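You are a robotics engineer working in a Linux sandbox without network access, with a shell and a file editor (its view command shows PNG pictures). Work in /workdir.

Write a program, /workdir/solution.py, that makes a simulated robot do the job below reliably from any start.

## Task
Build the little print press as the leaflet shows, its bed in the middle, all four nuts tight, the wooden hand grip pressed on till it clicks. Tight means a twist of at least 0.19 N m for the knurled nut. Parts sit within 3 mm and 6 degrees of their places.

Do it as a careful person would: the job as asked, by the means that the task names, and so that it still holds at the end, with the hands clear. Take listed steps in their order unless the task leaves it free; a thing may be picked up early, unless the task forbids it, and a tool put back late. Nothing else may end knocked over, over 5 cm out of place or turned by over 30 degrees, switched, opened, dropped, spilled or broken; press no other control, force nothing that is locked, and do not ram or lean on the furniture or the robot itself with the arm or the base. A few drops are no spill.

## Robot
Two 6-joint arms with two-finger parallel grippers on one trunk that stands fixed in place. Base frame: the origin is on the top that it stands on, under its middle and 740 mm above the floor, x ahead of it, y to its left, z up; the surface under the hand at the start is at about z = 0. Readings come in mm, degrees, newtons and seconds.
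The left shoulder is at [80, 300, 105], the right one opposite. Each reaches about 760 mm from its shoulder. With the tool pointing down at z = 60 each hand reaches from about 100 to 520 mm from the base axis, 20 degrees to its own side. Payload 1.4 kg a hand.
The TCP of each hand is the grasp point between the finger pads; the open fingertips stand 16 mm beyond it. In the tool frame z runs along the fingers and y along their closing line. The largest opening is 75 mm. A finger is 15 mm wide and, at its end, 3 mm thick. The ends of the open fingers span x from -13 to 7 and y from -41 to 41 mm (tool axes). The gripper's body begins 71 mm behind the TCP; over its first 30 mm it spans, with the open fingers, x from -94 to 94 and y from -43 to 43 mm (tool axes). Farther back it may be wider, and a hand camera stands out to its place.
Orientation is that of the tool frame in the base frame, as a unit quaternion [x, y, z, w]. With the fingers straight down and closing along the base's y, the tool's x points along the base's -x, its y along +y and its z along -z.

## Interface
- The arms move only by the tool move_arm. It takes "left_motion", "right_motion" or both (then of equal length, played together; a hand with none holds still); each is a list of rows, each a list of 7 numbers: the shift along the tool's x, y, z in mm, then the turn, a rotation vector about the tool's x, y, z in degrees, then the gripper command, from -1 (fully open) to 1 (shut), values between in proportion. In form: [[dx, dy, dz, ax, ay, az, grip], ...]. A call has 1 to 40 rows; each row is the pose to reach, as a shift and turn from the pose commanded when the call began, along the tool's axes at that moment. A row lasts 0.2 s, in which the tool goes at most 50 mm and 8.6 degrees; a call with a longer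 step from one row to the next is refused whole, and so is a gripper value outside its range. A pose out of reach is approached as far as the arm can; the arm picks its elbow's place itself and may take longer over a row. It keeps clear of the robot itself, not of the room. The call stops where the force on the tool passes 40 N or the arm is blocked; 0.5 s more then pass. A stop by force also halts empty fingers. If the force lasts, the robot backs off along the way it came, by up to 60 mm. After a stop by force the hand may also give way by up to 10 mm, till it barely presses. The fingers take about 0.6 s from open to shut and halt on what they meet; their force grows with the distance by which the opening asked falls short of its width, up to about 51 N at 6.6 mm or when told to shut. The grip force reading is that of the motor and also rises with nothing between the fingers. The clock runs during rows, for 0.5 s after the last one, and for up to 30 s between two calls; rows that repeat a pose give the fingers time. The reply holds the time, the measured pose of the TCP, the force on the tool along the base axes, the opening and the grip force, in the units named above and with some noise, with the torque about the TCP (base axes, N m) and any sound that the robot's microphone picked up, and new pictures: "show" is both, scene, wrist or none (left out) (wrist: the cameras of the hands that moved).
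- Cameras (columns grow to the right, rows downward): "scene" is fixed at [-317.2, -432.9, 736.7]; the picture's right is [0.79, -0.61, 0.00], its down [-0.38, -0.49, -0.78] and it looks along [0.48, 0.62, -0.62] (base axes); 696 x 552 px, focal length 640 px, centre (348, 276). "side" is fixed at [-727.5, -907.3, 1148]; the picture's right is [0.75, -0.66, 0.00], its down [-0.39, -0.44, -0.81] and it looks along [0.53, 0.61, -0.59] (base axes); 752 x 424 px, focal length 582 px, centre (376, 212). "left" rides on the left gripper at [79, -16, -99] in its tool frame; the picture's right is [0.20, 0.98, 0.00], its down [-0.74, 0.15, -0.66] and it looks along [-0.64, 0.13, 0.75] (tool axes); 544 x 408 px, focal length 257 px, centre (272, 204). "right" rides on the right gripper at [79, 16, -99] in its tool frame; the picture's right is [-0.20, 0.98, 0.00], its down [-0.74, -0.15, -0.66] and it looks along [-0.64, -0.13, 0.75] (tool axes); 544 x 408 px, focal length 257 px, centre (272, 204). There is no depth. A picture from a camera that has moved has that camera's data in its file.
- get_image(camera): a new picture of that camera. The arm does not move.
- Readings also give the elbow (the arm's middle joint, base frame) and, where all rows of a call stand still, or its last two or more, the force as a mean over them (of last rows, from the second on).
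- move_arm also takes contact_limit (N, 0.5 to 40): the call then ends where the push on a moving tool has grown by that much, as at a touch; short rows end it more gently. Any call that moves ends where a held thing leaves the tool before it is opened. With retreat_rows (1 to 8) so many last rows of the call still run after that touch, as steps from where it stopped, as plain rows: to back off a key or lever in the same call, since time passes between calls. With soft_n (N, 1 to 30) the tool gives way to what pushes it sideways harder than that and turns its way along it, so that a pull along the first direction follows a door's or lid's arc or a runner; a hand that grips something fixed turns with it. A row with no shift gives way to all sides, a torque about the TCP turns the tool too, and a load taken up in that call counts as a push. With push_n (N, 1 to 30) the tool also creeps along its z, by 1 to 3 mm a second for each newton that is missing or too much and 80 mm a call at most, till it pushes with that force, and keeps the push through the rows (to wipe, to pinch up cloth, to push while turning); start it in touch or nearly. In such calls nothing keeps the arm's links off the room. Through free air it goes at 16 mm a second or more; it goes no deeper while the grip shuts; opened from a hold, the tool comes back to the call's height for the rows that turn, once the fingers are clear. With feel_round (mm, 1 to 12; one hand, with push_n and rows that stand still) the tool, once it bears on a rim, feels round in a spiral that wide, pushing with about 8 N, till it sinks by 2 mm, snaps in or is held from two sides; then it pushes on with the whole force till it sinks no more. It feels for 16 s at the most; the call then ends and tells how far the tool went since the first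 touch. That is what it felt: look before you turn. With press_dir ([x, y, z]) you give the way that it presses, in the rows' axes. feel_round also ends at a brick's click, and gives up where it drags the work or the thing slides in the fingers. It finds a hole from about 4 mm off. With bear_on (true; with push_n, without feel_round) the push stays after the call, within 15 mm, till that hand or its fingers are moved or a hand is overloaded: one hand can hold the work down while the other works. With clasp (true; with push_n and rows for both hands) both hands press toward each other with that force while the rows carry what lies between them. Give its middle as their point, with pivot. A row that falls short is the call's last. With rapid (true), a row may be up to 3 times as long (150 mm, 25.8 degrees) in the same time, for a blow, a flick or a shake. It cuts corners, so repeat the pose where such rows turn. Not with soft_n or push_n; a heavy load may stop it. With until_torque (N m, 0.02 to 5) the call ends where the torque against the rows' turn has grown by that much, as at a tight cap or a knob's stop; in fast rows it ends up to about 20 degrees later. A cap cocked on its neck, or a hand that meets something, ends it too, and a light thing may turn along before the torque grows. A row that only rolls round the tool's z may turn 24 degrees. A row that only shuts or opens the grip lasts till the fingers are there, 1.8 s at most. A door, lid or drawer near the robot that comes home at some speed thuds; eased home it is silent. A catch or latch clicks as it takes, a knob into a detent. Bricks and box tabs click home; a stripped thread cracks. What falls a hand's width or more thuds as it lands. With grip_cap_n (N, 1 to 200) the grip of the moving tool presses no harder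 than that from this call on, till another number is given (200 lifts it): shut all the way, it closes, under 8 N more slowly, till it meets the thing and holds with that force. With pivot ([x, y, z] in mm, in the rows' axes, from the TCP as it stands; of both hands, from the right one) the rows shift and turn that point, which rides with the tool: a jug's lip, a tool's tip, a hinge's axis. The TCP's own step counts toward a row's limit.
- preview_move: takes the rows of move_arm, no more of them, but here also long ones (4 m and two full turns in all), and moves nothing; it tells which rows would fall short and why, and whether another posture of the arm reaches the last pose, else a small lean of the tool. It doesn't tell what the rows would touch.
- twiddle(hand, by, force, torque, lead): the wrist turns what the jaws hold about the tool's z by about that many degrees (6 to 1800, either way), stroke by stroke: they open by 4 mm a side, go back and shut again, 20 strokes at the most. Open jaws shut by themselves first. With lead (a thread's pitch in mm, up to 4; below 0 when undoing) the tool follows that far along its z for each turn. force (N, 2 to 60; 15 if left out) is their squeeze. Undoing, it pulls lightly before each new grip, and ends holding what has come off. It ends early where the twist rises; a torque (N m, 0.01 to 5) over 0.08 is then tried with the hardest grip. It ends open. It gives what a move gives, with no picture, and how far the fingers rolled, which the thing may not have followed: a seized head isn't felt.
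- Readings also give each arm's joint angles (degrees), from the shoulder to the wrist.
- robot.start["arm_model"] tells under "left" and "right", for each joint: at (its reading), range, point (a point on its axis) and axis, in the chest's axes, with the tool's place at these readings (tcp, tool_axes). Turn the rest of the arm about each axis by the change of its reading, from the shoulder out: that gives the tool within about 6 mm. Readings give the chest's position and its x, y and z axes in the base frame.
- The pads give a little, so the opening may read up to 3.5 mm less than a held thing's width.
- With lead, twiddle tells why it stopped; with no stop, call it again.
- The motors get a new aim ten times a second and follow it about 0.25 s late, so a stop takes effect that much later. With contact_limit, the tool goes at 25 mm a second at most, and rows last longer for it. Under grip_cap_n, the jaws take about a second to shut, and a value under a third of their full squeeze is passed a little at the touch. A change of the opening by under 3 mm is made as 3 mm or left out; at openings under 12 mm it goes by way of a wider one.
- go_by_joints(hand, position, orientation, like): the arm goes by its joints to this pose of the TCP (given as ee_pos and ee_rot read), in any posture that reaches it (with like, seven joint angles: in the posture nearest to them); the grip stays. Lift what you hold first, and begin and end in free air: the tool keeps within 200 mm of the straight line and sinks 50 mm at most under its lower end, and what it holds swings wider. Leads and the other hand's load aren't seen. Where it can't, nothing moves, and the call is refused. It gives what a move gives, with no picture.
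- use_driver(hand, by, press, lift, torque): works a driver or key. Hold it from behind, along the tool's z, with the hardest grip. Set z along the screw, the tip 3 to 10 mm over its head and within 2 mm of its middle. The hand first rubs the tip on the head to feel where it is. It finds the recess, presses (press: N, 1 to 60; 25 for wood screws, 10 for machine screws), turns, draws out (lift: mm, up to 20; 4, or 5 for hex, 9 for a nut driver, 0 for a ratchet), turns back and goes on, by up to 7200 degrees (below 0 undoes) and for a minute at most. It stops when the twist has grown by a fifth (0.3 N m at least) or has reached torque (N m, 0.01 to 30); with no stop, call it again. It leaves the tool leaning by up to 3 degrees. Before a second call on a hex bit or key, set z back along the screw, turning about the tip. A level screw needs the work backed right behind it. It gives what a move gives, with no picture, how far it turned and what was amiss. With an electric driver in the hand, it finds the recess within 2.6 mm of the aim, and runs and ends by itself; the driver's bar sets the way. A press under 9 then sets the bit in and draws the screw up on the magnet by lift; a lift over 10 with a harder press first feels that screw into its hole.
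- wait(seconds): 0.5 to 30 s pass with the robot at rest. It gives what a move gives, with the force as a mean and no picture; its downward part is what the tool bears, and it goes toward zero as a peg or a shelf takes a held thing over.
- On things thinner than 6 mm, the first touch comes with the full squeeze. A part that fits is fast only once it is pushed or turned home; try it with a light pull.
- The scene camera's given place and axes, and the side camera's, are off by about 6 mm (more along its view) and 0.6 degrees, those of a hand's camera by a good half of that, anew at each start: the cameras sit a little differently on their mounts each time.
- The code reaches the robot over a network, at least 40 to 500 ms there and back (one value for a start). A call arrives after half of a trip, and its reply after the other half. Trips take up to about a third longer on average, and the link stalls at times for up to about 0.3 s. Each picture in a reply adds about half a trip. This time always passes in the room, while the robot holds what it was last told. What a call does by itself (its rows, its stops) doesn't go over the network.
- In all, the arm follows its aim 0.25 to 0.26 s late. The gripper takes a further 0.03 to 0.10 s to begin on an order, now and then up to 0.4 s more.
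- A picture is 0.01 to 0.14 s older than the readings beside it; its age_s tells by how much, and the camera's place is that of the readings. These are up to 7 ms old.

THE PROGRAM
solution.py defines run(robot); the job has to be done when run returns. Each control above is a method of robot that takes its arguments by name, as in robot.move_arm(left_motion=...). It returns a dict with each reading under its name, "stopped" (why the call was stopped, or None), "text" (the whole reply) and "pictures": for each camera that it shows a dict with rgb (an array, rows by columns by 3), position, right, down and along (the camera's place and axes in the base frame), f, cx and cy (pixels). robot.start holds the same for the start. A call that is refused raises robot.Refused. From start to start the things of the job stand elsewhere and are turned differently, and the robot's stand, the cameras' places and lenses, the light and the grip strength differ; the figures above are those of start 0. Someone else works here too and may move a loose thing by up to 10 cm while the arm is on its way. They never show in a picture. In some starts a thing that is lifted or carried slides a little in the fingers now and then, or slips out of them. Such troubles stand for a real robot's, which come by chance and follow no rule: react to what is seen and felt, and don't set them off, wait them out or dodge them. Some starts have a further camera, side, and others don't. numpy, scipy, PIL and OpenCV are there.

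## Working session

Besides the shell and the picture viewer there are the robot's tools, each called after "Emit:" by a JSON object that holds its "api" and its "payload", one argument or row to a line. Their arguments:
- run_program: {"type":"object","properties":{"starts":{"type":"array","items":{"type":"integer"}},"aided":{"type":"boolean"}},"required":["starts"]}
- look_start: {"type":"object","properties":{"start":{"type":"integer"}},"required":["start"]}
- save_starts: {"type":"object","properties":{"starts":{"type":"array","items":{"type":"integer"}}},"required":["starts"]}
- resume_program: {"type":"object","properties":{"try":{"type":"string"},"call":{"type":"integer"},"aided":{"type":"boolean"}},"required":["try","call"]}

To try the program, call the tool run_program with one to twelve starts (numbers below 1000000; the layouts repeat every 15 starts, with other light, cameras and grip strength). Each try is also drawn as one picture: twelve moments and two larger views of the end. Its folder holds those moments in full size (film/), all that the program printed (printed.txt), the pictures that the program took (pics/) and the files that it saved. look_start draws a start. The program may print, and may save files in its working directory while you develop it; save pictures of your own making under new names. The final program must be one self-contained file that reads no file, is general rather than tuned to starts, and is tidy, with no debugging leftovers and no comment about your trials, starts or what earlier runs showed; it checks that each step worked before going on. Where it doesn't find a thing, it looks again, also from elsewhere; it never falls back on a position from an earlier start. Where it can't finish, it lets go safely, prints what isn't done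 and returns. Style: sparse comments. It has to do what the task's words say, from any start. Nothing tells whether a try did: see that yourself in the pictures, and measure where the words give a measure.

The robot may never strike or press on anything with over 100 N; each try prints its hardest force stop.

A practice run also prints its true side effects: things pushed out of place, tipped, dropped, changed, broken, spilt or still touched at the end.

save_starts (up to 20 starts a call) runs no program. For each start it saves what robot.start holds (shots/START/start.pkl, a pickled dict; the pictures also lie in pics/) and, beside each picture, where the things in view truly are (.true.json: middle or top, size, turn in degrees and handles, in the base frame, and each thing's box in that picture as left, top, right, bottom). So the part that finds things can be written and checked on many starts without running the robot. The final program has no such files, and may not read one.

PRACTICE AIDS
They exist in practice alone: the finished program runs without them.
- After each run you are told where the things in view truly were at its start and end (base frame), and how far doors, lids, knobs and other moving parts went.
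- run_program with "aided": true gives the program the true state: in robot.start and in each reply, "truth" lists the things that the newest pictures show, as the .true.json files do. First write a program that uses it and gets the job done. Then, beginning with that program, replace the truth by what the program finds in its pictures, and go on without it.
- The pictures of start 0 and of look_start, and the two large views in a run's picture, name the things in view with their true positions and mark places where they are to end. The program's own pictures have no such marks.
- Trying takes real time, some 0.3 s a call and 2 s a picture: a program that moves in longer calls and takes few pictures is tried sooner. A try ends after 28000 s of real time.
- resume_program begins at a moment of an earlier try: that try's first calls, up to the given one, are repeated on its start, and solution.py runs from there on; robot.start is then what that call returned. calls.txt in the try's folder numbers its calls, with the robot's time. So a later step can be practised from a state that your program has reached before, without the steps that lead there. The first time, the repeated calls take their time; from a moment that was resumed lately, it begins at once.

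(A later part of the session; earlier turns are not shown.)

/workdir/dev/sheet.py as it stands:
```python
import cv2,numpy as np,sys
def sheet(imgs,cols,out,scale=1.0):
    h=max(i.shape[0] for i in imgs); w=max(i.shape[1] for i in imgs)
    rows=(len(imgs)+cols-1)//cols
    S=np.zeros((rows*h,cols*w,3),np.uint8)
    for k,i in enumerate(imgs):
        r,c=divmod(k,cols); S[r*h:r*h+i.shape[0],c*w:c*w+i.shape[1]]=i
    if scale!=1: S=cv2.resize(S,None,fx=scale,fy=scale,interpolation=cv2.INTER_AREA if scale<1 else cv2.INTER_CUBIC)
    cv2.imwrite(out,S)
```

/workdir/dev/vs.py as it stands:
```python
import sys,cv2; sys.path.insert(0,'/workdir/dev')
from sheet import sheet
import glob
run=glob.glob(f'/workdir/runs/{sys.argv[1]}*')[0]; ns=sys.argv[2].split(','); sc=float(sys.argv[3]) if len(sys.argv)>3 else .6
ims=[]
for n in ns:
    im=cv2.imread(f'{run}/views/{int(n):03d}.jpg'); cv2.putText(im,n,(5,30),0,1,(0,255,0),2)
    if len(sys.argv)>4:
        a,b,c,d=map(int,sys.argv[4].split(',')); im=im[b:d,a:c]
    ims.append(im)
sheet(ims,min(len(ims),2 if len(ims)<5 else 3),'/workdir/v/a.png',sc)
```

Emit:
{"api": "run_program", "payload": {
  "starts": [142,143,144,145,146,147,148,149,150,151,152,153],
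  "aided": true
}}

```text
start 142: the program ran to its end; ended at 2100 s after 1158 calls; force stops 0; side effects: none; picture: runs/041_start142/film.png
truly, at the start (base frame, mm): press base middle [218.0, -70.0, 55.0], turned -88.0 degrees; short bearing block middle [267.0, 74.0, 11.0], turned 130.0 degrees; short bearing block middle [94.0, 89.0, 11.0], turned -80.0 degrees; tall bearing block middle [485.0, 192.0, 19.0], turned 31.0 degrees; tall bearing block middle [186.0, 137.0, 19.0], turned 152.0 degrees; yoke middle [223.0, 235.0, 10.0], turned 142.0 degrees; yoke middle [221.0, 350.0, 10.0], turned 39.0 degrees; plain steel roller middle [225.0, -315.0, 22.0], turned 90.0 degrees; brass drive roller middle [285.0, -325.0, 22.0], turned 90.0 degrees; white guide roller middle [325.0, -299.0, 11.0], turned -91.0 degrees; white guide roller middle [371.0, -328.0, 11.0], turned 145.0 degrees; press bed middle [370.0, 210.0, 17.0], turned 0.0 degrees; lino block middle [377.0, -2.0, 4.0], turned -100.0 degrees; knurled nut middle [481.0, -364.0, 8.0], turned 103.0 degrees; knurled nut middle [548.0, -423.0, 8.0], turned 43.0 degrees; knurled nut middle [440.0, -429.0, 8.0], turned 21.0 degrees
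truly, at the end (base frame, mm): press base middle [218.0, -70.0, 55.0], turned -88.0 degrees; short bearing block middle [220.0, -122.0, 25.0], turned 92.0 degrees; short bearing block middle [216.0, -17.0, 25.0], turned -88.0 degrees; tall bearing block middle [216.0, -18.0, 55.0], turned 92.0 degrees; tall bearing block middle [220.0, -122.0, 55.0], turned 92.0 degrees; yoke middle [217.0, -17.0, 85.0], turned 92.0 degrees; yoke middle [221.0, -122.0, 85.0], turned 92.0 degrees; plain steel roller middle [218.0, -71.0, 31.0], turned 168.0 degrees; brass drive roller middle [217.0, -62.0, 70.0], turned -15.0 degrees; white guide roller middle [283.0, -67.0, 38.0], turned 2.0 degrees; white guide roller middle [153.0, -71.0, 38.0], turned 2.0 degrees; press bed middle [218.0, -70.0, 48.0], turned 92.0 degrees; lino block middle [217.0, -70.0, 53.0], turned -88.0 degrees; knurled nut middle [192.0, -123.0, 102.0], turned 166.0 degrees; knurled nut middle [244.0, -17.0, 102.0], turned 102.0 degrees; knurled nut middle [188.0, -19.0, 102.0], turned 85.0 degrees
The press is built.

start 143: the program ran to its end; ended at 1740 s after 1137 calls; force stops 0; side effects: none; picture: runs/041_start143/film.png
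truly, at the start (base frame, mm): press base middle [288.0, -18.0, 55.0], turned -91.0 degrees; short bearing block middle [389.0, 142.0, 11.0], turned -110.0 degrees; short bearing block middle [432.0, -27.0, 11.0], turned 158.0 degrees; tall bearing block middle [266.0, 195.0, 19.0], turned -134.0 degrees; tall bearing block middle [175.0, 435.0, 19.0], turned 19.0 degrees; yoke middle [231.0, 284.0, 10.0], turned 68.0 degrees; yoke middle [380.0, 446.0, 10.0], turned -98.0 degrees; plain steel roller middle [225.0, -215.0, 22.0], turned 90.0 degrees; brass drive roller middle [285.0, -225.0, 22.0], turned 90.0 degrees; white guide roller middle [360.0, -200.0, 11.0], turned 10.0 degrees; white guide roller middle [390.0, -215.0, 21.0], turned 90.0 degrees; press bed middle [370.0, 310.0, 17.0], turned 0.0 degrees; lino block middle [247.0, 91.0, 4.0], turned -87.0 degrees; knurled nut middle [412.0, -102.0, 8.0], turned 157.0 degrees; knurled nut middle [444.0, -275.0, 8.0], turned 138.0 degrees; knurled nut middle [148.0, -348.0, 8.0], turned -171.0 degrees
truly, at the end (base frame, mm): press base middle [288.0, -18.0, 55.0], turned -91.0 degrees; short bearing block middle [290.0, 34.0, 25.0], turned -91.0 degrees; short bearing block middle [287.0, -71.0, 25.0], turned 89.0 degrees; tall bearing block middle [289.0, 34.0, 55.0], turned -91.0 degrees; tall bearing block middle [287.0, -71.0, 55.0], turned -92.0 degrees; yoke middle [288.0, -71.0, 85.0], turned 89.0 degrees; yoke middle [289.0, 34.0, 85.0], turned -91.0 degrees; plain steel roller middle [289.0, -18.0, 31.0], turned -158.0 degrees; brass drive roller middle [288.0, -27.0, 70.0], turned 1.0 degrees; white guide roller middle [353.0, -19.0, 38.0], turned -1.0 degrees; white guide roller middle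 [223.0, -17.0, 39.0], turned -1.0 degrees; press bed middle [288.0, -19.0, 48.0], turned 89.0 degrees; lino block middle [288.0, -19.0, 53.0], turned -91.0 degrees; knurled nut middle [315.0, -71.0, 102.0], turned 133.0 degrees; knurled nut middle [259.0, -70.0, 102.0], turned -163.0 degrees; knurled nut middle [317.0, 33.0, 102.0], turned 46.0 degrees
The press is built.

start 144: the program ran to its end; ended at 2217 s after 1261 calls; force stops 0; side effects: none; picture: runs/041_start144/film.png
truly, at the start (base frame, mm): press base middle [305.0, 26.0, 55.0], turned 54.0 degrees; short bearing block middle [60.0, 125.0, 11.0], turned -13.0 degrees; short bearing block middle [467.0, 450.0, 11.0], turned -105.0 degrees; tall bearing block middle [276.0, 359.0, 19.0], turned -57.0 degrees; tall bearing block middle [186.0, 377.0, 19.0], turned 23.0 degrees; yoke middle [99.0, -60.0, 10.0], turned 151.0 degrees; yoke middle [258.0, 288.0, 10.0], turned 94.0 degrees; plain steel roller middle [225.0, -215.0, 22.0], turned 90.0 degrees; brass drive roller middle [285.0, -225.0, 22.0], turned 90.0 degrees; white guide roller middle [352.0, -225.0, 11.0], turned 29.0 degrees; white guide roller middle [390.0, -215.0, 21.0], turned 90.0 degrees; press bed middle [370.0, 310.0, 17.0], turned 0.0 degrees; lino block middle [127.0, 144.0, 4.0], turned 21.0 degrees; knurled nut middle [456.0, -234.0, 8.0], turned -122.0 degrees; knurled nut middle [460.0, -98.0, 8.0], turned -153.0 degrees; knurled nut middle [160.0, -432.0, 8.0], turned -122.0 degrees
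truly, at the end (base frame, mm): press base middle [305.0, 26.0, 55.0], turned 54.0 degrees; short bearing block middle [336.0, 68.0, 25.0], turned 54.0 degrees; short bearing block middle [275.0, -17.0, 25.0], turned -126.0 degrees; tall bearing block middle [335.0, 67.0, 55.0], turned -126.0 degrees; tall bearing block middle [275.0, -17.0, 55.0], turned -126.0 degrees; yoke middle [336.0, 68.0, 85.0], turned -126.0 degrees; yoke middle [274.0, -17.0, 85.0], turned 54.0 degrees; plain steel roller middle [306.0, 25.0, 31.0], turned 129.0 degrees; brass drive roller middle [300.0, 18.0, 70.0], turned 82.0 degrees; white guide roller middle [358.0, -12.0, 38.0], turned 145.0 degrees; white guide roller middle [252.0, 63.0, 38.0], turned -35.0 degrees; press bed middle [305.0, 26.0, 48.0], turned 54.0 degrees; lino block middle [305.0, 27.0, 53.0], turned 54.0 degrees; knurled nut middle [252.0, 0.0, 102.0], turned -98.0 degrees; knurled nut middle [313.0, 84.0, 102.0], turned -129.0 degrees; knurled nut middle [297.0, -33.0, 102.0], turned -99.0 degrees
Trouble: the tall bearing block has slipped.
The press is built.

start 145: the program ran to its end; ended at 1806 s after 1114 calls; force stops 0; side effects: none; picture: runs/041_start145/film.png
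truly, at the start (base frame, mm): press base middle [304.0, -207.0, 55.0], turned -85.0 degrees; short bearing block middle [138.0, -132.0, 11.0], turned -29.0 degrees; short bearing block middle [463.0, -271.0, 11.0], turned -15.0 degrees; tall bearing block middle [345.0, -42.0, 19.0], turned -44.0 degrees; tall bearing block middle [237.0, 280.0, 19.0], turned 83.0 degrees; yoke middle [176.0, 137.0, 10.0], turned 140.0 degrees; yoke middle [439.0, -66.0, 10.0], turned 143.0 degrees; plain steel roller middle [225.0, -415.0, 22.0], turned 90.0 degrees; brass drive roller middle [285.0, -425.0, 22.0], turned 90.0 degrees; white guide roller middle [360.0, -424.0, 11.0], turned -8.0 degrees; white guide roller middle [390.0, -415.0, 21.0], turned 90.0 degrees; press bed middle [370.0, 110.0, 17.0], turned 0.0 degrees; lino block middle [198.0, -41.0, 4.0], turned -2.0 degrees; knurled nut middle [494.0, -575.0, 8.0], turned 0.0 degrees; knurled nut middle [342.0, -529.0, 8.0], turned 5.0 degrees; knurled nut middle [133.0, -645.0, 8.0], turned 85.0 degrees
truly, at the end (base frame, mm): press base middle [304.0, -207.0, 55.0], turned -85.0 degrees; short bearing block middle [309.0, -259.0, 25.0], turned -86.0 degrees; short bearing block middle [300.0, -155.0, 25.0], turned -86.0 degrees; tall bearing block middle [300.0, -155.0, 55.0], turned -86.0 degrees; tall bearing block middle [309.0, -260.0, 55.0], turned -86.0 degrees; yoke middle [300.0, -155.0, 85.0], turned 94.0 degrees; yoke middle [309.0, -260.0, 85.0], turned 95.0 degrees; plain steel roller middle [304.0, -208.0, 31.0], turned 5.0 degrees; brass drive roller middle [304.0, -199.0, 70.0], turned -172.0 degrees; white guide roller middle [369.0, -201.0, 39.0], turned 5.0 degrees; white guide roller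 middle [239.0, -213.0, 39.0], turned 5.0 degrees; press bed middle [304.0, -207.0, 48.0], turned -86.0 degrees; lino block middle [304.0, -207.0, 53.0], turned -85.0 degrees; knurled nut middle [328.0, -153.0, 102.0], turned -15.0 degrees; knurled nut middle [272.0, -158.0, 102.0], turned 12.0 degrees; knurled nut middle [337.0, -257.0, 102.0], turned 72.0 degrees
The press is built.

start 146: the program ran to its end; ended at 1698 s after 1102 calls; force stops 0; side effects: none; picture: runs/041_start146/film.png
truly, at the start (base frame, mm): press base middle [287.0, 86.0, 55.0], turned 93.0 degrees; short bearing block middle [81.0, 112.0, 11.0], turned 121.0 degrees; short bearing block middle [154.0, 248.0, 11.0], turned 0.0 degrees; tall bearing block middle [292.0, 581.0, 19.0], turned -21.0 degrees; tall bearing block middle [205.0, 448.0, 19.0], turned 26.0 degrees; yoke middle [208.0, 218.0, 10.0], turned -34.0 degrees; yoke middle [119.0, 453.0, 10.0], turned -130.0 degrees; plain steel roller middle [175.0, -115.0, 22.0], turned 90.0 degrees; brass drive roller middle [235.0, -125.0, 22.0], turned 90.0 degrees; white guide roller middle [272.0, -124.0, 11.0], turned -5.0 degrees; white guide roller middle [308.0, -136.0, 11.0], turned 141.0 degrees; press bed middle [320.0, 410.0, 17.0], turned 0.0 degrees; lino block middle [313.0, 237.0, 4.0], turned -17.0 degrees; knurled nut middle [93.0, -134.0, 8.0], turned -50.0 degrees; knurled nut middle [433.0, -242.0, 8.0], turned -113.0 degrees; knurled nut middle [405.0, -155.0, 8.0], turned -163.0 degrees
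truly, at the end (base frame, mm): press base middle [287.0, 87.0, 55.0], turned 92.0 degrees; short bearing block middle [285.0, 139.0, 25.0], turned -88.0 degrees; short bearing block middle [290.0, 34.0, 25.0], turned -88.0 degrees; tall bearing block middle [285.0, 139.0, 55.0], turned -88.0 degrees; tall bearing block middle [289.0, 34.0, 55.0], turned -88.0 degrees; yoke middle [285.0, 138.0, 85.0], turned -88.0 degrees; yoke middle [289.0, 35.0, 85.0], turned 92.0 degrees; plain steel roller middle [287.0, 87.0, 31.0], turned 77.0 degrees; brass drive roller middle [287.0, 77.0, 70.0], turned 4.0 degrees; white guide roller middle [222.0, 84.0, 38.0], turned 3.0 degrees; white guide roller middle [352.0, 89.0, 38.0], turned -178.0 degrees; press bed middle [288.0, 87.0, 48.0], turned -88.0 degrees; lino block middle [287.0, 88.0, 53.0], turned 92.0 degrees; knurled nut middle [257.0, 137.0, 102.0], turned -48.0 degrees; knurled nut middle [313.0, 140.0, 102.0], turned -102.0 degrees; knurled nut middle [317.0, 36.0, 102.0], turned -142.0 degrees
Trouble: the short bearing block is not where it was.
Trouble: the yoke has slipped.
The press is built.

start 147: the program ran to its end; ended at 1784 s after 1101 calls; force stops 0; side effects: none; picture: runs/041_start147/film.png
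truly, at the start (base frame, mm): press base middle [238.0, -9.0, 55.0], turned 124.0 degrees; short bearing block middle [236.0, 141.0, 11.0], turned 110.0 degrees; short bearing block middle [125.0, 158.0, 11.0], turned 16.0 degrees; tall bearing block middle [313.0, 218.0, 19.0], turned 179.0 degrees; tall bearing block middle [262.0, 369.0, 19.0], turned 161.0 degrees; yoke middle [151.0, 314.0, 10.0], turned 172.0 degrees; yoke middle [373.0, 449.0, 10.0], turned 104.0 degrees; plain steel roller middle [225.0, -215.0, 22.0], turned 90.0 degrees; brass drive roller middle [285.0, -225.0, 22.0], turned 90.0 degrees; white guide roller middle [353.0, -230.0, 11.0], turned 95.0 degrees; white guide roller middle [390.0, -215.0, 21.0], turned 90.0 degrees; press bed middle [369.0, 303.0, 17.0], turned 1.0 degrees; lino block middle [503.0, 319.0, 4.0], turned -167.0 degrees; knurled nut middle [456.0, -375.0, 8.0], turned 145.0 degrees; knurled nut middle [307.0, -347.0, 8.0], turned 32.0 degrees; knurled nut middle [152.0, -347.0, 8.0], turned -71.0 degrees
truly, at the end (base frame, mm): press base middle [238.0, -9.0, 55.0], turned 124.0 degrees; short bearing block middle [267.0, -53.0, 25.0], turned 124.0 degrees; short bearing block middle [209.0, 33.0, 25.0], turned -56.0 degrees; tall bearing block middle [209.0, 34.0, 55.0], turned -57.0 degrees; tall bearing block middle [267.0, -53.0, 55.0], turned 124.0 degrees; yoke middle [267.0, -53.0, 85.0], turned 124.0 degrees; yoke middle [208.0, 34.0, 85.0], turned -56.0 degrees; plain steel roller middle [237.0, -10.0, 31.0], turned -60.0 degrees; brass drive roller middle [243.0, -16.0, 70.0], turned 33.0 degrees; white guide roller middle [292.0, 27.0, 38.0], turned 24.0 degrees; white guide roller middle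 [184.0, -45.0, 38.0], turned -19.0 degrees; press bed middle [237.0, -10.0, 48.0], turned -56.0 degrees; lino block middle [236.0, -10.0, 53.0], turned 124.0 degrees; knurled nut middle [186.0, 18.0, 102.0], turned -124.0 degrees; knurled nut middle [244.0, -68.0, 102.0], turned 65.0 degrees; knurled nut middle [290.0, -37.0, 102.0], turned 141.0 degrees
The press is built.

start 148: the program ran to its end; ended at 2019 s after 1228 calls; force stops 0; side effects: none; picture: runs/041_start148/film.png
truly, at the start (base frame, mm): press base middle [339.0, 238.0, 55.0], turned -178.0 degrees; short bearing block middle [191.0, 533.0, 11.0], turned -95.0 degrees; short bearing block middle [170.0, 465.0, 11.0], turned -129.0 degrees; tall bearing block middle [288.0, 667.0, 19.0], turned 152.0 degrees; tall bearing block middle [251.0, 433.0, 19.0], turned 145.0 degrees; yoke middle [536.0, 490.0, 10.0], turned -136.0 degrees; yoke middle [291.0, 526.0, 10.0], turned 151.0 degrees; plain steel roller middle [225.0, -15.0, 22.0], turned 90.0 degrees; brass drive roller middle [285.0, -25.0, 22.0], turned 90.0 degrees; white guide roller middle [340.0, -15.0, 21.0], turned 90.0 degrees; white guide roller middle [404.0, 5.0, 11.0], turned -100.0 degrees; press bed middle [370.0, 516.0, 17.0], turned -3.0 degrees; lino block middle [155.0, 245.0, 4.0], turned -3.0 degrees; knurled nut middle [522.0, -204.0, 8.0], turned -59.0 degrees; knurled nut middle [315.0, -155.0, 8.0], turned 3.0 degrees; knurled nut middle [385.0, -134.0, 8.0], turned -58.0 degrees
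truly, at the end (base frame, mm): press base middle [339.0, 238.0, 55.0], turned -178.0 degrees; short bearing block middle [391.0, 239.0, 25.0], turned 2.0 degrees; tall bearing block middle [390.0, 239.0, 55.0], turned 1.0 degrees; tall bearing block middle [286.0, 236.0, 55.0], turned 2.0 degrees; yoke middle [390.0, 240.0, 85.0], turned -178.0 degrees; yoke middle [286.0, 237.0, 85.0], turned 2.0 degrees; plain steel roller middle [338.0, 238.0, 31.0], turned -87.0 degrees; brass drive roller middle [329.0, 237.0, 70.0], turned -75.0 degrees; white guide roller middle [336.0, 303.0, 39.0], turned 92.0 degrees; white guide roller middle [341.0, 173.0, 38.0], turned -88.0 degrees; press bed middle [339.0, 237.0, 48.0], turned -178.0 degrees; lino block middle [338.0, 237.0, 53.0], turned -178.0 degrees; knurled nut middle [287.0, 208.0, 102.0], turned -29.0 degrees; knurled nut middle [391.0, 212.0, 102.0], turned -79.0 degrees; knurled nut middle [286.0, 264.0, 102.0], turned -27.0 degrees; knurled nut middle [390.0, 268.0, 102.0], turned 36.0 degrees
The press is built.

start 149: the program ran to its end; ended at 1616 s after 1148 calls; force stops 0; side effects: none; picture: runs/041_start149/film.png
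truly, at the start (base frame, mm): press base middle [358.0, -203.0, 55.0], turned 171.0 degrees; short bearing block middle [180.0, -258.0, 11.0], turned 77.0 degrees; short bearing block middle [133.0, 3.0, 11.0], turned -4.0 degrees; tall bearing block middle [263.0, 78.0, 19.0], turned 36.0 degrees; tall bearing block middle [66.0, 94.0, 19.0], turned -50.0 degrees; yoke middle [420.0, -47.0, 10.0], turned 0.0 degrees; yoke middle [204.0, 11.0, 10.0], turned -173.0 degrees; plain steel roller middle [225.0, -415.0, 22.0], turned 90.0 degrees; brass drive roller middle [285.0, -425.0, 22.0], turned 90.0 degrees; white guide roller middle [323.0, -400.0, 11.0], turned -69.0 degrees; white guide roller middle [366.0, -435.0, 11.0], turned -25.0 degrees; press bed middle [371.0, 116.0, 17.0], turned 6.0 degrees; lino block middle [111.0, -178.0, 4.0], turned 48.0 degrees; knurled nut middle [369.0, -550.0, 8.0], turned 107.0 degrees; knurled nut middle [81.0, -599.0, 8.0], turned 105.0 degrees; knurled nut middle [313.0, -665.0, 8.0], turned -143.0 degrees
truly, at the end (base frame, mm): press base middle [358.0, -203.0, 55.0], turned 171.0 degrees; short bearing block middle [408.0, -212.0, 25.0], turned 171.0 degrees; short bearing block middle [306.0, -195.0, 25.0], turned -9.0 degrees; tall bearing block middle [306.0, -195.0, 55.0], turned -9.0 degrees; tall bearing block middle [410.0, -212.0, 55.0], turned -9.0 degrees; yoke middle [408.0, -211.0, 85.0], turned -9.0 degrees; yoke middle [306.0, -195.0, 85.0], turned 171.0 degrees; plain steel roller middle [356.0, -203.0, 31.0], turned -92.0 degrees; brass drive roller middle [348.0, -202.0, 70.0], turned 41.0 degrees; white guide roller middle [347.0, -268.0, 38.0], turned 81.0 degrees; white guide roller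 middle [368.0, -140.0, 38.0], turned -99.0 degrees; press bed middle [358.0, -203.0, 48.0], turned -9.0 degrees; lino block middle [358.0, -203.0, 53.0], turned -9.0 degrees; knurled nut middle [302.0, -223.0, 102.0], turned 88.0 degrees; knurled nut middle [413.0, -184.0, 102.0], turned 86.0 degrees; knurled nut middle [311.0, -167.0, 102.0], turned -63.0 degrees
The press is built.

start 150: the program ran to its end; ended at 2247 s after 827 calls; force stops 2, the hardest at 61 N; side effects: none; picture: runs/041_start150/film.png
truly, at the start (base frame, mm): press base middle [228.0, 177.0, 55.0], turned -38.0 degrees; short bearing block middle [472.0, 516.0, 11.0], turned -27.0 degrees; short bearing block middle [438.0, 357.0, 11.0], turned 109.0 degrees; tall bearing block middle [223.0, 540.0, 19.0], turned 27.0 degrees; tall bearing block middle [268.0, 354.0, 19.0], turned 97.0 degrees; yoke middle [313.0, 669.0, 10.0], turned -159.0 degrees; yoke middle [255.0, 443.0, 10.0], turned -19.0 degrees; plain steel roller middle [225.0, -15.0, 22.0], turned 90.0 degrees; brass drive roller middle [285.0, -25.0, 22.0], turned 90.0 degrees; white guide roller middle [358.0, 1.0, 11.0], turned 54.0 degrees; white guide roller middle [390.0, -15.0, 21.0], turned 90.0 degrees; press bed middle [370.0, 510.0, 17.0], turned 0.0 degrees; lino block middle [106.0, 473.0, 4.0], turned -6.0 degrees; knurled nut middle [600.0, -161.0, 8.0], turned -23.0 degrees; knurled nut middle [143.0, -82.0, 8.0], turned 162.0 degrees; knurled nut middle [461.0, -111.0, 8.0], turned -164.0 degrees
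truly, at the end (base frame, mm): press base middle [228.0, 177.0, 55.0], turned -37.0 degrees; short bearing block middle [195.0, 53.0, 15.0], turned -92.0 degrees; short bearing block middle [270.0, 145.0, 25.0], turned -38.0 degrees; tall bearing block middle [223.0, 540.0, 19.0], turned 27.0 degrees; tall bearing block middle [268.0, 354.0, 19.0], turned 97.0 degrees; yoke middle [313.0, 669.0, 10.0], turned -159.0 degrees; yoke middle [255.0, 443.0, 10.0], turned -19.0 degrees; plain steel roller middle [225.0, -18.0, 22.0], turned 124.0 degrees; brass drive roller middle [285.0, -25.0, 22.0], turned 90.0 degrees; white guide roller middle [371.0, -6.0, 11.0], turned 176.0 degrees; white guide roller middle [390.0, -15.0, 21.0], turned 90.0 degrees; press bed middle [370.0, 510.0, 17.0], turned 0.0 degrees; lino block middle [106.0, 473.0, 4.0], turned -6.0 degrees; knurled nut middle [600.0, -161.0, 8.0], turned -23.0 degrees; knurled nut middle [143.0, -82.0, 8.0], turned 162.0 degrees; knurled nut middle [461.0, -111.0, 8.0], turned -164.0 degrees
Trouble: the short bearing block has slipped.
Trouble: the short bearing block has slipped.
Trouble: the fingers missed the short bearing block.
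Trouble: the fingers missed the short bearing block.
Trouble: the fingers missed the short bearing block.
Trouble: the fingers missed the short bearing block.
Trouble: the fingers missed the short bearing block.
Trouble: the fingers missed the short bearing block.
Trouble: the fingers missed the short bearing block.
Trouble: the fingers missed the short bearing block.
Trouble: the fingers missed the short bearing block.
Not done: short bearing block, white guide roller, steel roller, bed, lino block, tall bearing block, brass roller, yoke, nut, hand grip, bed in the middle

start 151: the program ran to its end; ended at 2171 s after 1107 calls; force stops 0; side effects: none; picture: runs/041_start151/film.png
truly, at the start (base frame, mm): press base middle [199.0, -79.0, 55.0], turned -83.0 degrees; short bearing block middle [357.0, -84.0, 11.0], turned 68.0 degrees; short bearing block middle [280.0, 62.0, 11.0], turned -63.0 degrees; tall bearing block middle [-32.0, 271.0, 19.0], turned -145.0 degrees; tall bearing block middle [390.0, 223.0, 19.0], turned -30.0 degrees; yoke middle [161.0, 64.0, 10.0], turned -41.0 degrees; yoke middle [241.0, 437.0, 10.0], turned -58.0 degrees; plain steel roller middle [175.0, -265.0, 22.0], turned 90.0 degrees; brass drive roller middle [235.0, -275.0, 22.0], turned 90.0 degrees; white guide roller middle [274.0, -252.0, 11.0], turned -171.0 degrees; white guide roller middle [315.0, -249.0, 11.0], turned 167.0 degrees; press bed middle [315.0, 268.0, 17.0], turned -3.0 degrees; lino block middle [342.0, 134.0, 4.0], turned 63.0 degrees; knurled nut middle [367.0, -532.0, 8.0], turned -56.0 degrees; knurled nut middle [36.0, -423.0, 8.0], turned -10.0 degrees; knurled nut middle [433.0, -429.0, 8.0], turned -107.0 degrees
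truly, at the end (base frame, mm): press base middle [198.0, -79.0, 55.0], turned -83.0 degrees; short bearing block middle [192.0, -27.0, 25.0], turned 97.0 degrees; short bearing block middle [205.0, -131.0, 25.0], turned -84.0 degrees; tall bearing block middle [205.0, -131.0, 55.0], turned 96.0 degrees; tall bearing block middle [193.0, -27.0, 55.0], turned -84.0 degrees; yoke middle [204.0, -131.0, 85.0], turned -84.0 degrees; yoke middle [193.0, -28.0, 85.0], turned -84.0 degrees; plain steel roller middle [199.0, -80.0, 31.0], turned 113.0 degrees; brass drive roller middle [199.0, -88.0, 70.0], turned 100.0 degrees; white guide roller middle [134.0, -87.0, 38.0], turned 7.0 degrees; white guide roller middle [264.0, -72.0, 38.0], turned -173.0 degrees; press bed middle [199.0, -79.0, 48.0], turned -84.0 degrees; lino block middle [200.0, -79.0, 53.0], turned 96.0 degrees; knurled nut middle [177.0, -134.0, 102.0], turned -34.0 degrees; knurled nut middle [220.0, -24.0, 102.0], turned -108.0 degrees; knurled nut middle [232.0, -128.0, 102.0], turned -101.0 degrees
The press is built.

start 152: the program ran to its end; ended at 1726 s after 1082 calls; force stops 0; side effects: none; picture: runs/041_start152/film.png
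truly, at the start (base frame, mm): press base middle [348.0, 7.0, 55.0], turned -84.0 degrees; short bearing block middle [142.0, 121.0, 11.0], turned -83.0 degrees; short bearing block middle [321.0, -106.0, 11.0], turned 81.0 degrees; tall bearing block middle [248.0, 306.0, 19.0], turned -124.0 degrees; tall bearing block middle [315.0, 122.0, 19.0], turned -95.0 degrees; yoke middle [219.0, 409.0, 10.0], turned 36.0 degrees; yoke middle [515.0, 278.0, 10.0], turned 132.0 degrees; plain steel roller middle [225.0, -215.0, 22.0], turned 90.0 degrees; brass drive roller middle [285.0, -225.0, 22.0], turned 90.0 degrees; white guide roller middle [325.0, -235.0, 11.0], turned 163.0 degrees; white guide roller middle [360.0, -217.0, 11.0], turned 8.0 degrees; press bed middle [370.0, 310.0, 17.0], turned 0.0 degrees; lino block middle [174.0, 189.0, 4.0], turned 144.0 degrees; knurled nut middle [422.0, -299.0, 8.0], turned -39.0 degrees; knurled nut middle [310.0, -467.0, 8.0], turned -163.0 degrees; knurled nut middle [414.0, -490.0, 8.0], turned 64.0 degrees
truly, at the end (base frame, mm): press base middle [348.0, 7.0, 55.0], turned -84.0 degrees; short bearing block middle [354.0, -45.0, 25.0], turned -84.0 degrees; short bearing block middle [342.0, 60.0, 25.0], turned 96.0 degrees; tall bearing block middle [354.0, -45.0, 55.0], turned -84.0 degrees; tall bearing block middle [342.0, 60.0, 55.0], turned -84.0 degrees; yoke middle [354.0, -44.0, 85.0], turned -84.0 degrees; yoke middle [341.0, 59.0, 85.0], turned 96.0 degrees; plain steel roller middle [348.0, 7.0, 31.0], turned 163.0 degrees; brass drive roller middle [349.0, -1.0, 70.0], turned 137.0 degrees; white guide roller middle [412.0, 14.0, 38.0], turned 6.0 degrees; press bed middle [347.0, 8.0, 48.0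], turned -84.0 degrees; lino block middle [347.0, 8.0, 53.0], turned 97.0 degrees; knurled nut middle [325.0, -47.0, 102.0], turned -56.0 degrees; knurled nut middle [381.0, -41.0, 102.0], turned 132.0 degrees; knurled nut middle [314.0, 56.0, 102.0], turned 126.0 degrees; knurled nut middle [370.0, 62.0, 102.0], turned -170.0 degrees
The press is built.

start 153: the program ran to its end; ended at 1733 s after 1198 calls; force stops 0; side effects: none; picture: runs/041_start153/film.png
truly, at the start (base frame, mm): press base middle [330.0, 34.0, 55.0], turned -3.0 degrees; short bearing block middle [178.0, 31.0, 11.0], turned -22.0 degrees; short bearing block middle [465.0, 311.0, 11.0], turned -144.0 degrees; tall bearing block middle [272.0, 474.0, 19.0], turned 133.0 degrees; tall bearing block middle [455.0, 40.0, 19.0], turned -180.0 degrees; yoke middle [172.0, 271.0, 10.0], turned 127.0 degrees; yoke middle [169.0, 438.0, 10.0], turned 156.0 degrees; plain steel roller middle [225.0, -215.0, 22.0], turned 90.0 degrees; brass drive roller middle [285.0, -225.0, 22.0], turned 90.0 degrees; white guide roller middle [361.0, -203.0, 11.0], turned 42.0 degrees; white guide roller middle [390.0, -215.0, 21.0], turned 90.0 degrees; press bed middle [370.0, 310.0, 17.0], turned 0.0 degrees; lino block middle [143.0, 128.0, 4.0], turned 167.0 degrees; knurled nut middle [443.0, -386.0, 8.0], turned 100.0 degrees; knurled nut middle [387.0, -328.0, 8.0], turned -69.0 degrees; knurled nut middle [168.0, -147.0, 8.0], turned 129.0 degrees
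truly, at the end (base frame, mm): press base middle [330.0, 34.0, 55.0], turned -3.0 degrees; short bearing block middle [279.0, 38.0, 25.0], turned -3.0 degrees; short bearing block middle [382.0, 31.0, 25.0], turned 177.0 degrees; tall bearing block middle [277.0, 37.0, 55.0], turned -3.0 degrees; tall bearing block middle [382.0, 31.0, 55.0], turned 176.0 degrees; yoke middle [382.0, 31.0, 85.0], turned -3.0 degrees; yoke middle [277.0, 37.0, 85.0], turned -3.0 degrees; plain steel roller middle [331.0, 35.0, 31.0], turned 81.0 degrees; brass drive roller middle [321.0, 34.0, 70.0], turned 83.0 degrees; white guide roller middle [333.0, 99.0, 38.0], turned 87.0 degrees; white guide roller middle [327.0, -31.0, 38.0], turned 87.0 degrees; press bed middle [330.0, 34.0, 48.0], turned 177.0 degrees; lino block middle [329.0, 34.0, 53.0], turned 177.0 degrees; knurled nut middle [380.0, 4.0, 102.0], turned 84.0 degrees; knurled nut middle [277.0, 9.0, 102.0], turned -88.0 degrees; knurled nut middle [383.0, 60.0, 102.0], turned 157.0 degrees
The press is built.
```

```bash
cd /workdir; grep -nE "TROUBLE|SOUND|PLAN|found short|stop|GRIP" runs/041_start150/out.txt | cut -c1-190 | head -70; for r in runs/041_start*; do echo $r $(grep -E "BED" $r/out.txt | cut -d' ' -f4- | tr '\n' ' '); done
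```

```text
55:[21 52] found short bearing block [453.48 521.77   0.  ] 64.08  
58:[21 52] found short bearing block [422.49 362.12  -0.  ] 20.05  
108:[51 117] PLAN short bearing block left cost 2.62 from [421.56 367.11   0.  ] to [259.74 148.94  14.05] grip [-1.39  0.   29.89] 8.00 True 0 0
117:[66 144] GRIP short bearing block gap 15.40 off [0.4  0.2  1.18]
141:[85 183] PLAN short bearing block left cost 0.11 from [451.1  526.62  -0.  ] to [340. 120.   0.] grip [-2.59  0.   27.4 ] 15.00 False 0 0
148:[100 213] GRIP short bearing block gap 15.40 off [-0.35  0.59  0.99]
152:[107 232]   stop left stopped in row 7 (left hand): the force on the tool changed by as much as was asked; the commanded pose now lies on the row's line, as far along as the tool got [-1
153:[110 238] PLAN short bearing block right cost 2.62 from [339.63 120.2    0.  ] to [175.24 209.41  13.82] grip [-22.43   0.    27.08] 40.00 True 0 0
164:[126 268] GRIP short bearing block gap 15.20 off [-1.29  0.29  0.33]
165:[129 273]   stop right stopped in row 8 (right hand): the held thing left the tool; the commanded pose is now the measured one [-0.5 -1.4 -1.7] []
167:[129 273] TROUBLE the short bearing block has slipped
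185:[138 290] found short bearing block [370.73  62.93   0.13] -153.86 tumbled 
186:[138 290] PLAN short bearing block left cost 7.99 from [370.73  62.93   0.13] to [340. 150.   0.] grip [-26.87   0.    19.37] -5.00 False 2 2
196:[142 329] found short bearing block [372.38  66.21   0.05] -154.00 tumbled 
197:[142 329] PLAN short bearing block left cost 7.99 from [372.38  66.21   0.05] to [340. 120.   0.] grip [-26.87   0.    19.37] -5.00 False 2 2
204:[155 376] GRIP short bearing block gap 21.40 off [-0.07  0.09 -0.69]
208:[162 394]   stop left stopped in row 7 (left hand): the force on the tool changed by as much as was asked; the commanded pose now lies on the row's line, as far along as the tool got [-0
209:[165 400] PLAN short bearing block left cost 2.98 from [340.47 121.23   0.  ] to [400. 120.   0.] grip [31.    0.   19.36] -30.00 False 0 2
218:[178 432] GRIP short bearing block gap 21.60 off [ 0.61 -0.58  0.18]
222:[188 454] PLAN short bearing block left cost 0.94 from [401.75 117.     0.  ] to [400. 150.   0.] grip [11.66  0.   76.03] 50.00 False 0 1
232:[192 467] found short bearing block [399.84 114.74   0.05] 31.22 tumbled 
233:[192 467] PLAN short bearing block left cost 5.52 from [399.84 114.74   0.05] to [400. 150.   0.] grip [-1.74  0.   77.06] 10.00 False 0 1
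240:[205 491] GRIP short bearing block gap 15.20 off [-0.06 -0.25  0.5 ]
244:[215 512] PLAN short bearing block left cost 0.03 from [401.79 146.49   0.  ] to [340. 150.   0.] grip [-1.39  0.   26.89] 8.00 False 0 0
252:[219 519] found short bearing block [410.85 132.29  -0.03] 119.72 tumbled 
253:[219 519] PLAN short bearing block left cost 6.98 from [410.85 132.29  -0.03] to [310. 120.   0.] grip [10.93  0.   21.52] 45.00 False 0 2
264:[232 565] GRIP short bearing block gap 15.20 off [-1.03  0.7   0.4 ]
268:[239 582]   stop left stopped in row 7 (left hand): the force on the tool changed by as much as was asked; the commanded pose now lies on the row's line, as far along as the tool got [-0
269:[242 588] PLAN short bearing block right cost 1.77 from [308.66 119.44   0.  ] to [130.  90.   0.] grip [ 7.66  0.   76.03] 50.00 False 0 1
279:[248 604] found short bearing block [310.37 120.25  -0.03] 57.23 tumbled 
280:[248 604] PLAN short bearing block left cost 2.90 from [310.37 120.25  -0.03] to [340. 120.   0.] grip [ 5.    0.   76.36] -30.00 False 0 1
297:[258 627] PLAN short bearing block left cost 2.86 from [309.55 118.97  -0.05] to [370. 210.   0.] grip [ 4.23  0.   77.67] 25.00 False 0 1
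312:[270 657] GRIP short bearing block gap 15.40 off [ 0.44 -0.49 -0.42]
316:[278 680]   stop left stopped in row 5 (left hand): the force on the tool changed by as much as was asked; the commanded pose now lies on the row's line, as far along as the tool got [0.
317:[281 686] PLAN short bearing block right cost 3.21 from [369.66 209.63   0.  ] to [175.22 209.57  13.94] grip [-22.43   0.    27.08] 40.00 True 0 0
326:[287 700] found short bearing block [370.6  200.69  -0.01] 93.21 tumbled 
327:[287 700] PLAN short bearing block left cost 3.12 from [370.6  200.69  -0.01] to [130.  90.   0.] grip [31.74  0.   20.87] -35.00 False 0 2
336:[301 749] GRIP short bearing block gap 15.40 off [ 1.14  0.05 -0.01]
337:[304 761] SOUND ['heard: thud']
338:[304 761]   stop left stopped in row 20 (left hand): the held thing left the tool; the commanded pose is now the measured one [0.4 0.3 0.7] []
340:[304 761] TROUBLE the short bearing block has slipped
361:[311 770] found short bearing block [277.85 267.38   9.35] 64.72 tumbled [-0.24  0.05  0.97]
362:[311 770] PLAN short bearing block left cost 0.44 from [277.85 267.38   9.35] to [130.  90.   0.] grip [24.26  0.   21.96] 10.00 False 0 2
375:[315 794] found short bearing block [276.2  267.75   9.63] 64.70 tumbled [-0.24  0.1   0.97]
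376:[315 794] PLAN short bearing block left cost 10.23 from [276.2  267.75   9.63] to [370. 150.   0.] grip [-29.42   0.    22.5 ] 20.00 False 0 2
383:[328 828] GRIP short bearing block gap 15.40 off [0.12 0.08 0.02]
387:[335 844]   stop left stopped in row 7 (left hand): the force on the tool changed by as much as was asked; the commanded pose now lies on the row's line, as far along as the tool got [-0
388:[338 849] PLAN short bearing block right cost 1.22 from [370.4  149.99   0.  ] to [340. 120.   0.] grip [12.66  0.   74.5 ] 60.00 False 0 1
398:[344 866] found short bearing block [370.06 153.09  -0.01] 88.04 tumbled 
399:[344 866] PLAN short bearing block left cost 0.94 from [370.06 153.09  -0.01] to [370. 210.   0.] grip [11.66  0.   76.03] 50.00 False 0 1
406:[358 899] GRIP short bearing block gap 15.20 off [-0.26  0.46  0.56]
410:[366 920]   stop left stopped in row 6 (left hand): the force on the tool changed by as much as was asked; the commanded pose now lies on the row's line, as far along as the tool got [0.
411:[369 926] PLAN short bearing block right cost 3.20 from [370.08 208.73   0.  ] to [175.58 210.99  14.06] grip [-22.43   0.    27.08] 40.00 True 0 0
420:[375 939] found short bearing block [370.18 210.52   0.03] 90.35 tumbled 
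421:[375 939] PLAN short bearing block left cost 3.18 from [370.18 210.52   0.03] to [340. 120.   0.] grip [30.23  0.   21.51] -25.00 False 0 2
428:[390 973] GRIP short bearing block gap 15.20 off [ 0.53 -0.16 -0.32]
432:[398 993]   stop left stopped in row 7 (left hand): the force on the tool changed by as much as was asked; the commanded pose now lies on the row's line, as far along as the tool got [ 0
433:[401 999] PLAN short bearing block right cost 1.91 from [340.46 118.36   0.  ] to [130. -30.   0.] grip [ 8.19  0.   75.32] 55.00 False 0 1
443:[407 1016] found short bearing block [340.77 119.46  -0.  ] 89.69 tumbled 
444:[407 1016] PLAN short bearing block left cost 0.94 from [340.77 119.46  -0.  ] to [370. 150.   0.] grip [11.66  0.   76.03] 50.00 False 0 1
455:[421 1048] GRIP short bearing block gap 15.20 off [-1.54 -0.29  0.35]
459:[428 1068]   stop left stopped in row 7 (left hand): the force on the tool changed by as much as was asked; the commanded pose now lies on the row's line, as far along as the tool got [-
460:[431 1073] PLAN short bearing block right cost 2.58 from [370.04 147.82   0.  ] to [175.78 210.82  13.97] grip [-22.43   0.    27.08] 40.00 True 0 0
469:[437 1086] found short bearing block [369.7  148.79  -0.01] 90.21 tumbled 
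470:[437 1086] PLAN short bearing block left cost 2.38 from [369.7  148.79  -0.01] to [400. 120.   0.] grip [30.23  0.   21.51] -25.00 False 0 2
479:[450 1141] GRIP short bearing block gap 15.40 off [ 0.73  0.11 -0.26]
483:[457 1159]   stop left stopped in row 7 (left hand): the force on the tool changed by as much as was asked; the commanded pose now lies on the row's line, as far along as the tool got [0
484:[460 1165] PLAN short bearing block right cost 1.77 from [401.44 118.22   0.  ] to [100.  90.   0.] grip [ 7.66  0.   76.03] 50.00 False 0 1
494:[466 1182] found short bearing block [402.83 119.56   0.02] 90.19 tumbled 
495:[466 1182] PLAN short bearing block left cost 0.94 from [402.83 119.56   0.02] to [100.  90.   0.] grip [11.66  0.   76.03] 50.00 False 0 1
runs/041_start142 [-2.41 -1.98] [-3.05 -1.85] [0.05 1.07]
runs/041_start143 [-3.43 -3.5 ] [-0.66 0.45]
runs/041_start144 [-1.9 -1.3] [0.04 0.54]
runs/041_start145 [-2.54 -1.38] [0.63 1.22]
runs/041_start146 [-2.5 -1.53] [-1.04 -0.32]
runs/041_start147 [0.32 1.5 ]
runs/041_start148 [-1.65 -1.27] [-1.59 -1.17]
runs/041_start149 [-5.11 -4.66] [-0.53 -0.16]
runs/041_start150
runs/041_start151 [-1.74 -1.09] [-0.17 -0.25]
runs/041_start152 [-2.18 -1.27] [-3.62 -2.64] [-0.53 0.06]
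runs/041_start153 [-1.56 -1.37] [-0.82 -0.54]
```

View /workdir/runs/041_start150/film.png

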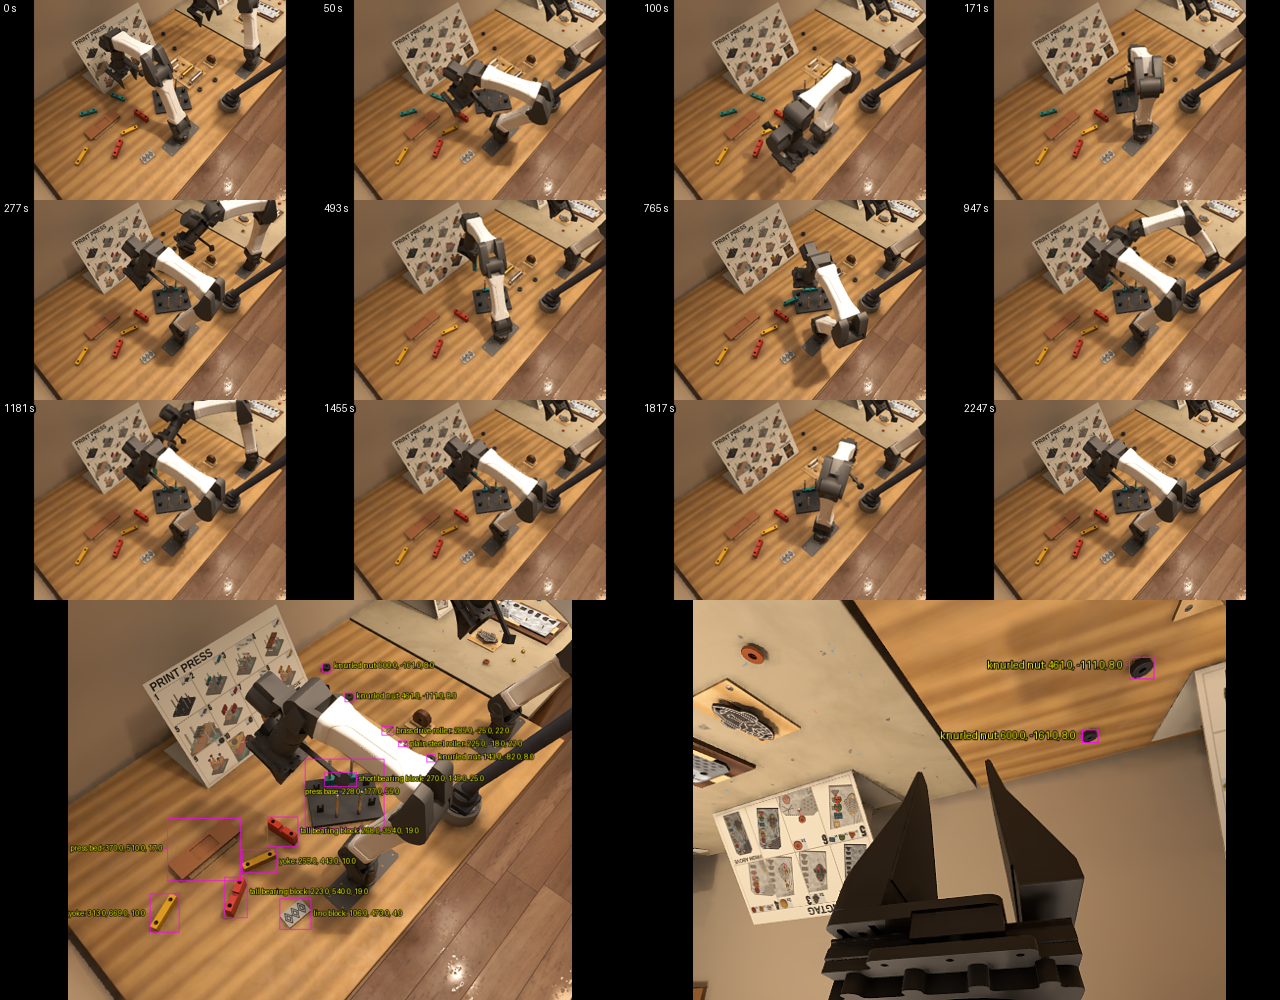

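```bash
cd /workdir && awk -F'[][ ]' '$2>=398 && $2<=470' runs/041_start150/out.txt | grep -vE "learn|measure (press|white|steel|brass|nut|tall|yoke|bed|lino|hand)" | cut -c1-170
```

```text
[398 993]   stop left stopped in row 7 (left hand): the force on the tool changed by as much as was asked; the commanded pose now lies on the row's line, as far along as 
[401 999] PLAN short bearing block right cost 1.91 from [340.46 118.36   0.  ] to [130. -30.   0.] grip [ 8.19  0.   75.32] 55.00 False 0 1
[407 1016] view 61 right tcp [338.59  52.01 117.65] gap 75.00 q [ 40.  11.  16.  19.  38. -34.]
[407 1016]    anew short bearing block q 0.59 c 0.82 s 1.00 [354.8 224.6   3.1] yaw 79.6 far 325
[407 1016]    anew short bearing block q 0.53 c 0.82 s 1.00 [352.4 202.8   2.2] yaw -98.9 far 305
[407 1016]    anew short bearing block q 0.49 c 0.60 s 1.00 [354.2 195.   -7.2] yaw 81.0 far 302
[407 1016]    anew short bearing block q 0.89 c 0.88 s 1.00 [340.8 119.5   0. ] yaw 89.7 far 229
[407 1016]    anew short bearing block q 0.59 c 0.67 s 1.00 [344.  114.4   1.2] yaw 176.9 far 225
[407 1016] found short bearing block [340.77 119.46  -0.  ] 89.69 tumbled 
[407 1016] PLAN short bearing block left cost 0.94 from [340.77 119.46  -0.  ] to [370. 150.   0.] grip [11.66  0.   76.03] 50.00 False 0 1
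[413 1034] view 62 left tcp [341.49 186.96 121.28] gap 75.00 q [ -4.   2.  19.  63. -50.  84.]
[413 1034]    measure short bearing block q 0.80 c 0.80 s 1.00 [341.8 117.7  -0.1] yaw 90.2 far 233
[418 1042] view 63 left tcp [340.88 151.03  95.89] gap 29.90 q [-11.   1.  26.  47. -50.  74.]
[418 1042]    measure short bearing block q 0.74 c 0.77 s 1.00 [340.3 117.2  -0.1] yaw 91.7 far 188
[421 1048] GRIP short bearing block gap 15.20 off [-1.54 -0.29  0.35]
[426 1062] view 64 left tcp [369.8  190.    55.37] gap 15.20 q [  4.  17.  26.  48. -40. -84.]
[426 1062]    measure short bearing block q 0.65 c 0.88 s 0.75 [370.3 113.5  44.2] yaw -69.9 far 158
[428 1068]   stop left stopped in row 7 (left hand): the force on the tool changed by as much as was asked; the commanded pose now lies on the row's line, as far along as
[431 1073] PLAN short bearing block right cost 2.58 from [370.04 147.82   0.  ] to [175.78 210.82  13.97] grip [-22.43   0.    27.08] 40.00 True 0 0
[437 1086] view 65 right tcp [369.01  79.17  82.2 ] gap 75.00 q [ 44.  28.  -7.  37.  27. -38.]
[437 1086]    anew short bearing block q 0.52 c 0.68 s 1.00 [374.4 150.2  -0.8] yaw -91.2 far 230
[437 1086]    anew short bearing block q 0.50 c 0.62 s 1.00 [373.7 154.6   3.4] yaw 90.8 far 232
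[437 1086]    anew short bearing block q 0.93 c 0.94 s 1.00 [369.8 149.2  -0.2] yaw 90.2 far 228
[437 1086]    anew short bearing block q 0.81 c 0.94 s 1.00 [369.8 148.8  -0. ] yaw 90.3 far 228
[437 1086] found short bearing block [369.7  148.79  -0.01] 90.21 tumbled 
[437 1086] PLAN short bearing block left cost 2.38 from [369.7  148.79  -0.01] to [400. 120.   0.] grip [30.23  0.   21.51] -25.00 False 0 2
[443 1129] view 66 left tcp [367.69 211.39  84.71] gap 75.00 q [  3.  11.  19.  59. -25. -86.]
[443 1129]    measure short bearing block q 0.98 c 0.87 s 0.98 [369.  146.7  -0.1] yaw 89.9 far 209
[448 1136] view 67 left tcp [371.   189.79  48.52] gap 30.60 q [ -1.  14.  24.  49. -26. -90.]
[448 1136]    measure short bearing block q 0.99 c 0.83 s 1.00 [368.8 147.    0.2] yaw 90.0 far 171
[450 1141] GRIP short bearing block gap 15.40 off [ 0.73  0.11 -0.26]
[455 1154] view 68 left tcp [397.76 132.64 103.2 ] gap 15.40 q [ -7.  14.  16.  44. -65.  74.]
[455 1154]    measure short bearing block q 0.86 c 0.77 s 0.73 [396.8 112.   72.8] yaw -15.0 far 143
[457 1159]   stop left stopped in row 7 (left hand): the force on the tool changed by as much as was asked; the commanded pose now lies on the row's line, as far along as
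[460 1165] PLAN short bearing block right cost 1.77 from [401.44 118.22   0.  ] to [100.  90.   0.] grip [ 7.66  0.   76.03] 50.00 False 0 1
[466 1182] view 69 right tcp [398.38  57.52 121.63] gap 75.00 q [ 36.  25.  -7.  35.  39. -41.]
[466 1182]    anew short bearing block q 0.59 c 0.88 s 1.00 [415.1 195.4  -2.2] yaw -99.7 far 302
[466 1182]    anew short bearing block q 0.59 c 0.89 s 1.00 [417.2 212.8   0.1] yaw 79.0 far 317
[466 1182]    anew short bearing block q 0.94 c 0.92 s 1.00 [403.5 119.7   0.9] yaw 90.2 far 233
[466 1182]    anew short bearing block q 0.48 c 0.66 s 1.00 [417.2 189.7   4.7] yaw 80.4 far 294
[466 1182]    anew short bearing block q 0.44 c 0.74 s 1.00 [415.9 182.7   4.4] yaw 80.0 far 287
[466 1182] found short bearing block [402.83 119.56   0.02] 90.19 tumbled 
[466 1182] PLAN short bearing block left cost 0.94 from [402.83 119.56   0.02] to [100.  90.   0.] grip [11.66  0.   76.03] 50.00 False 0 1
```

```bash
cd /workdir && python dev/vs.py 041_start150 61,62,63,64,65,68 0.6
```

```text
(no output)
```

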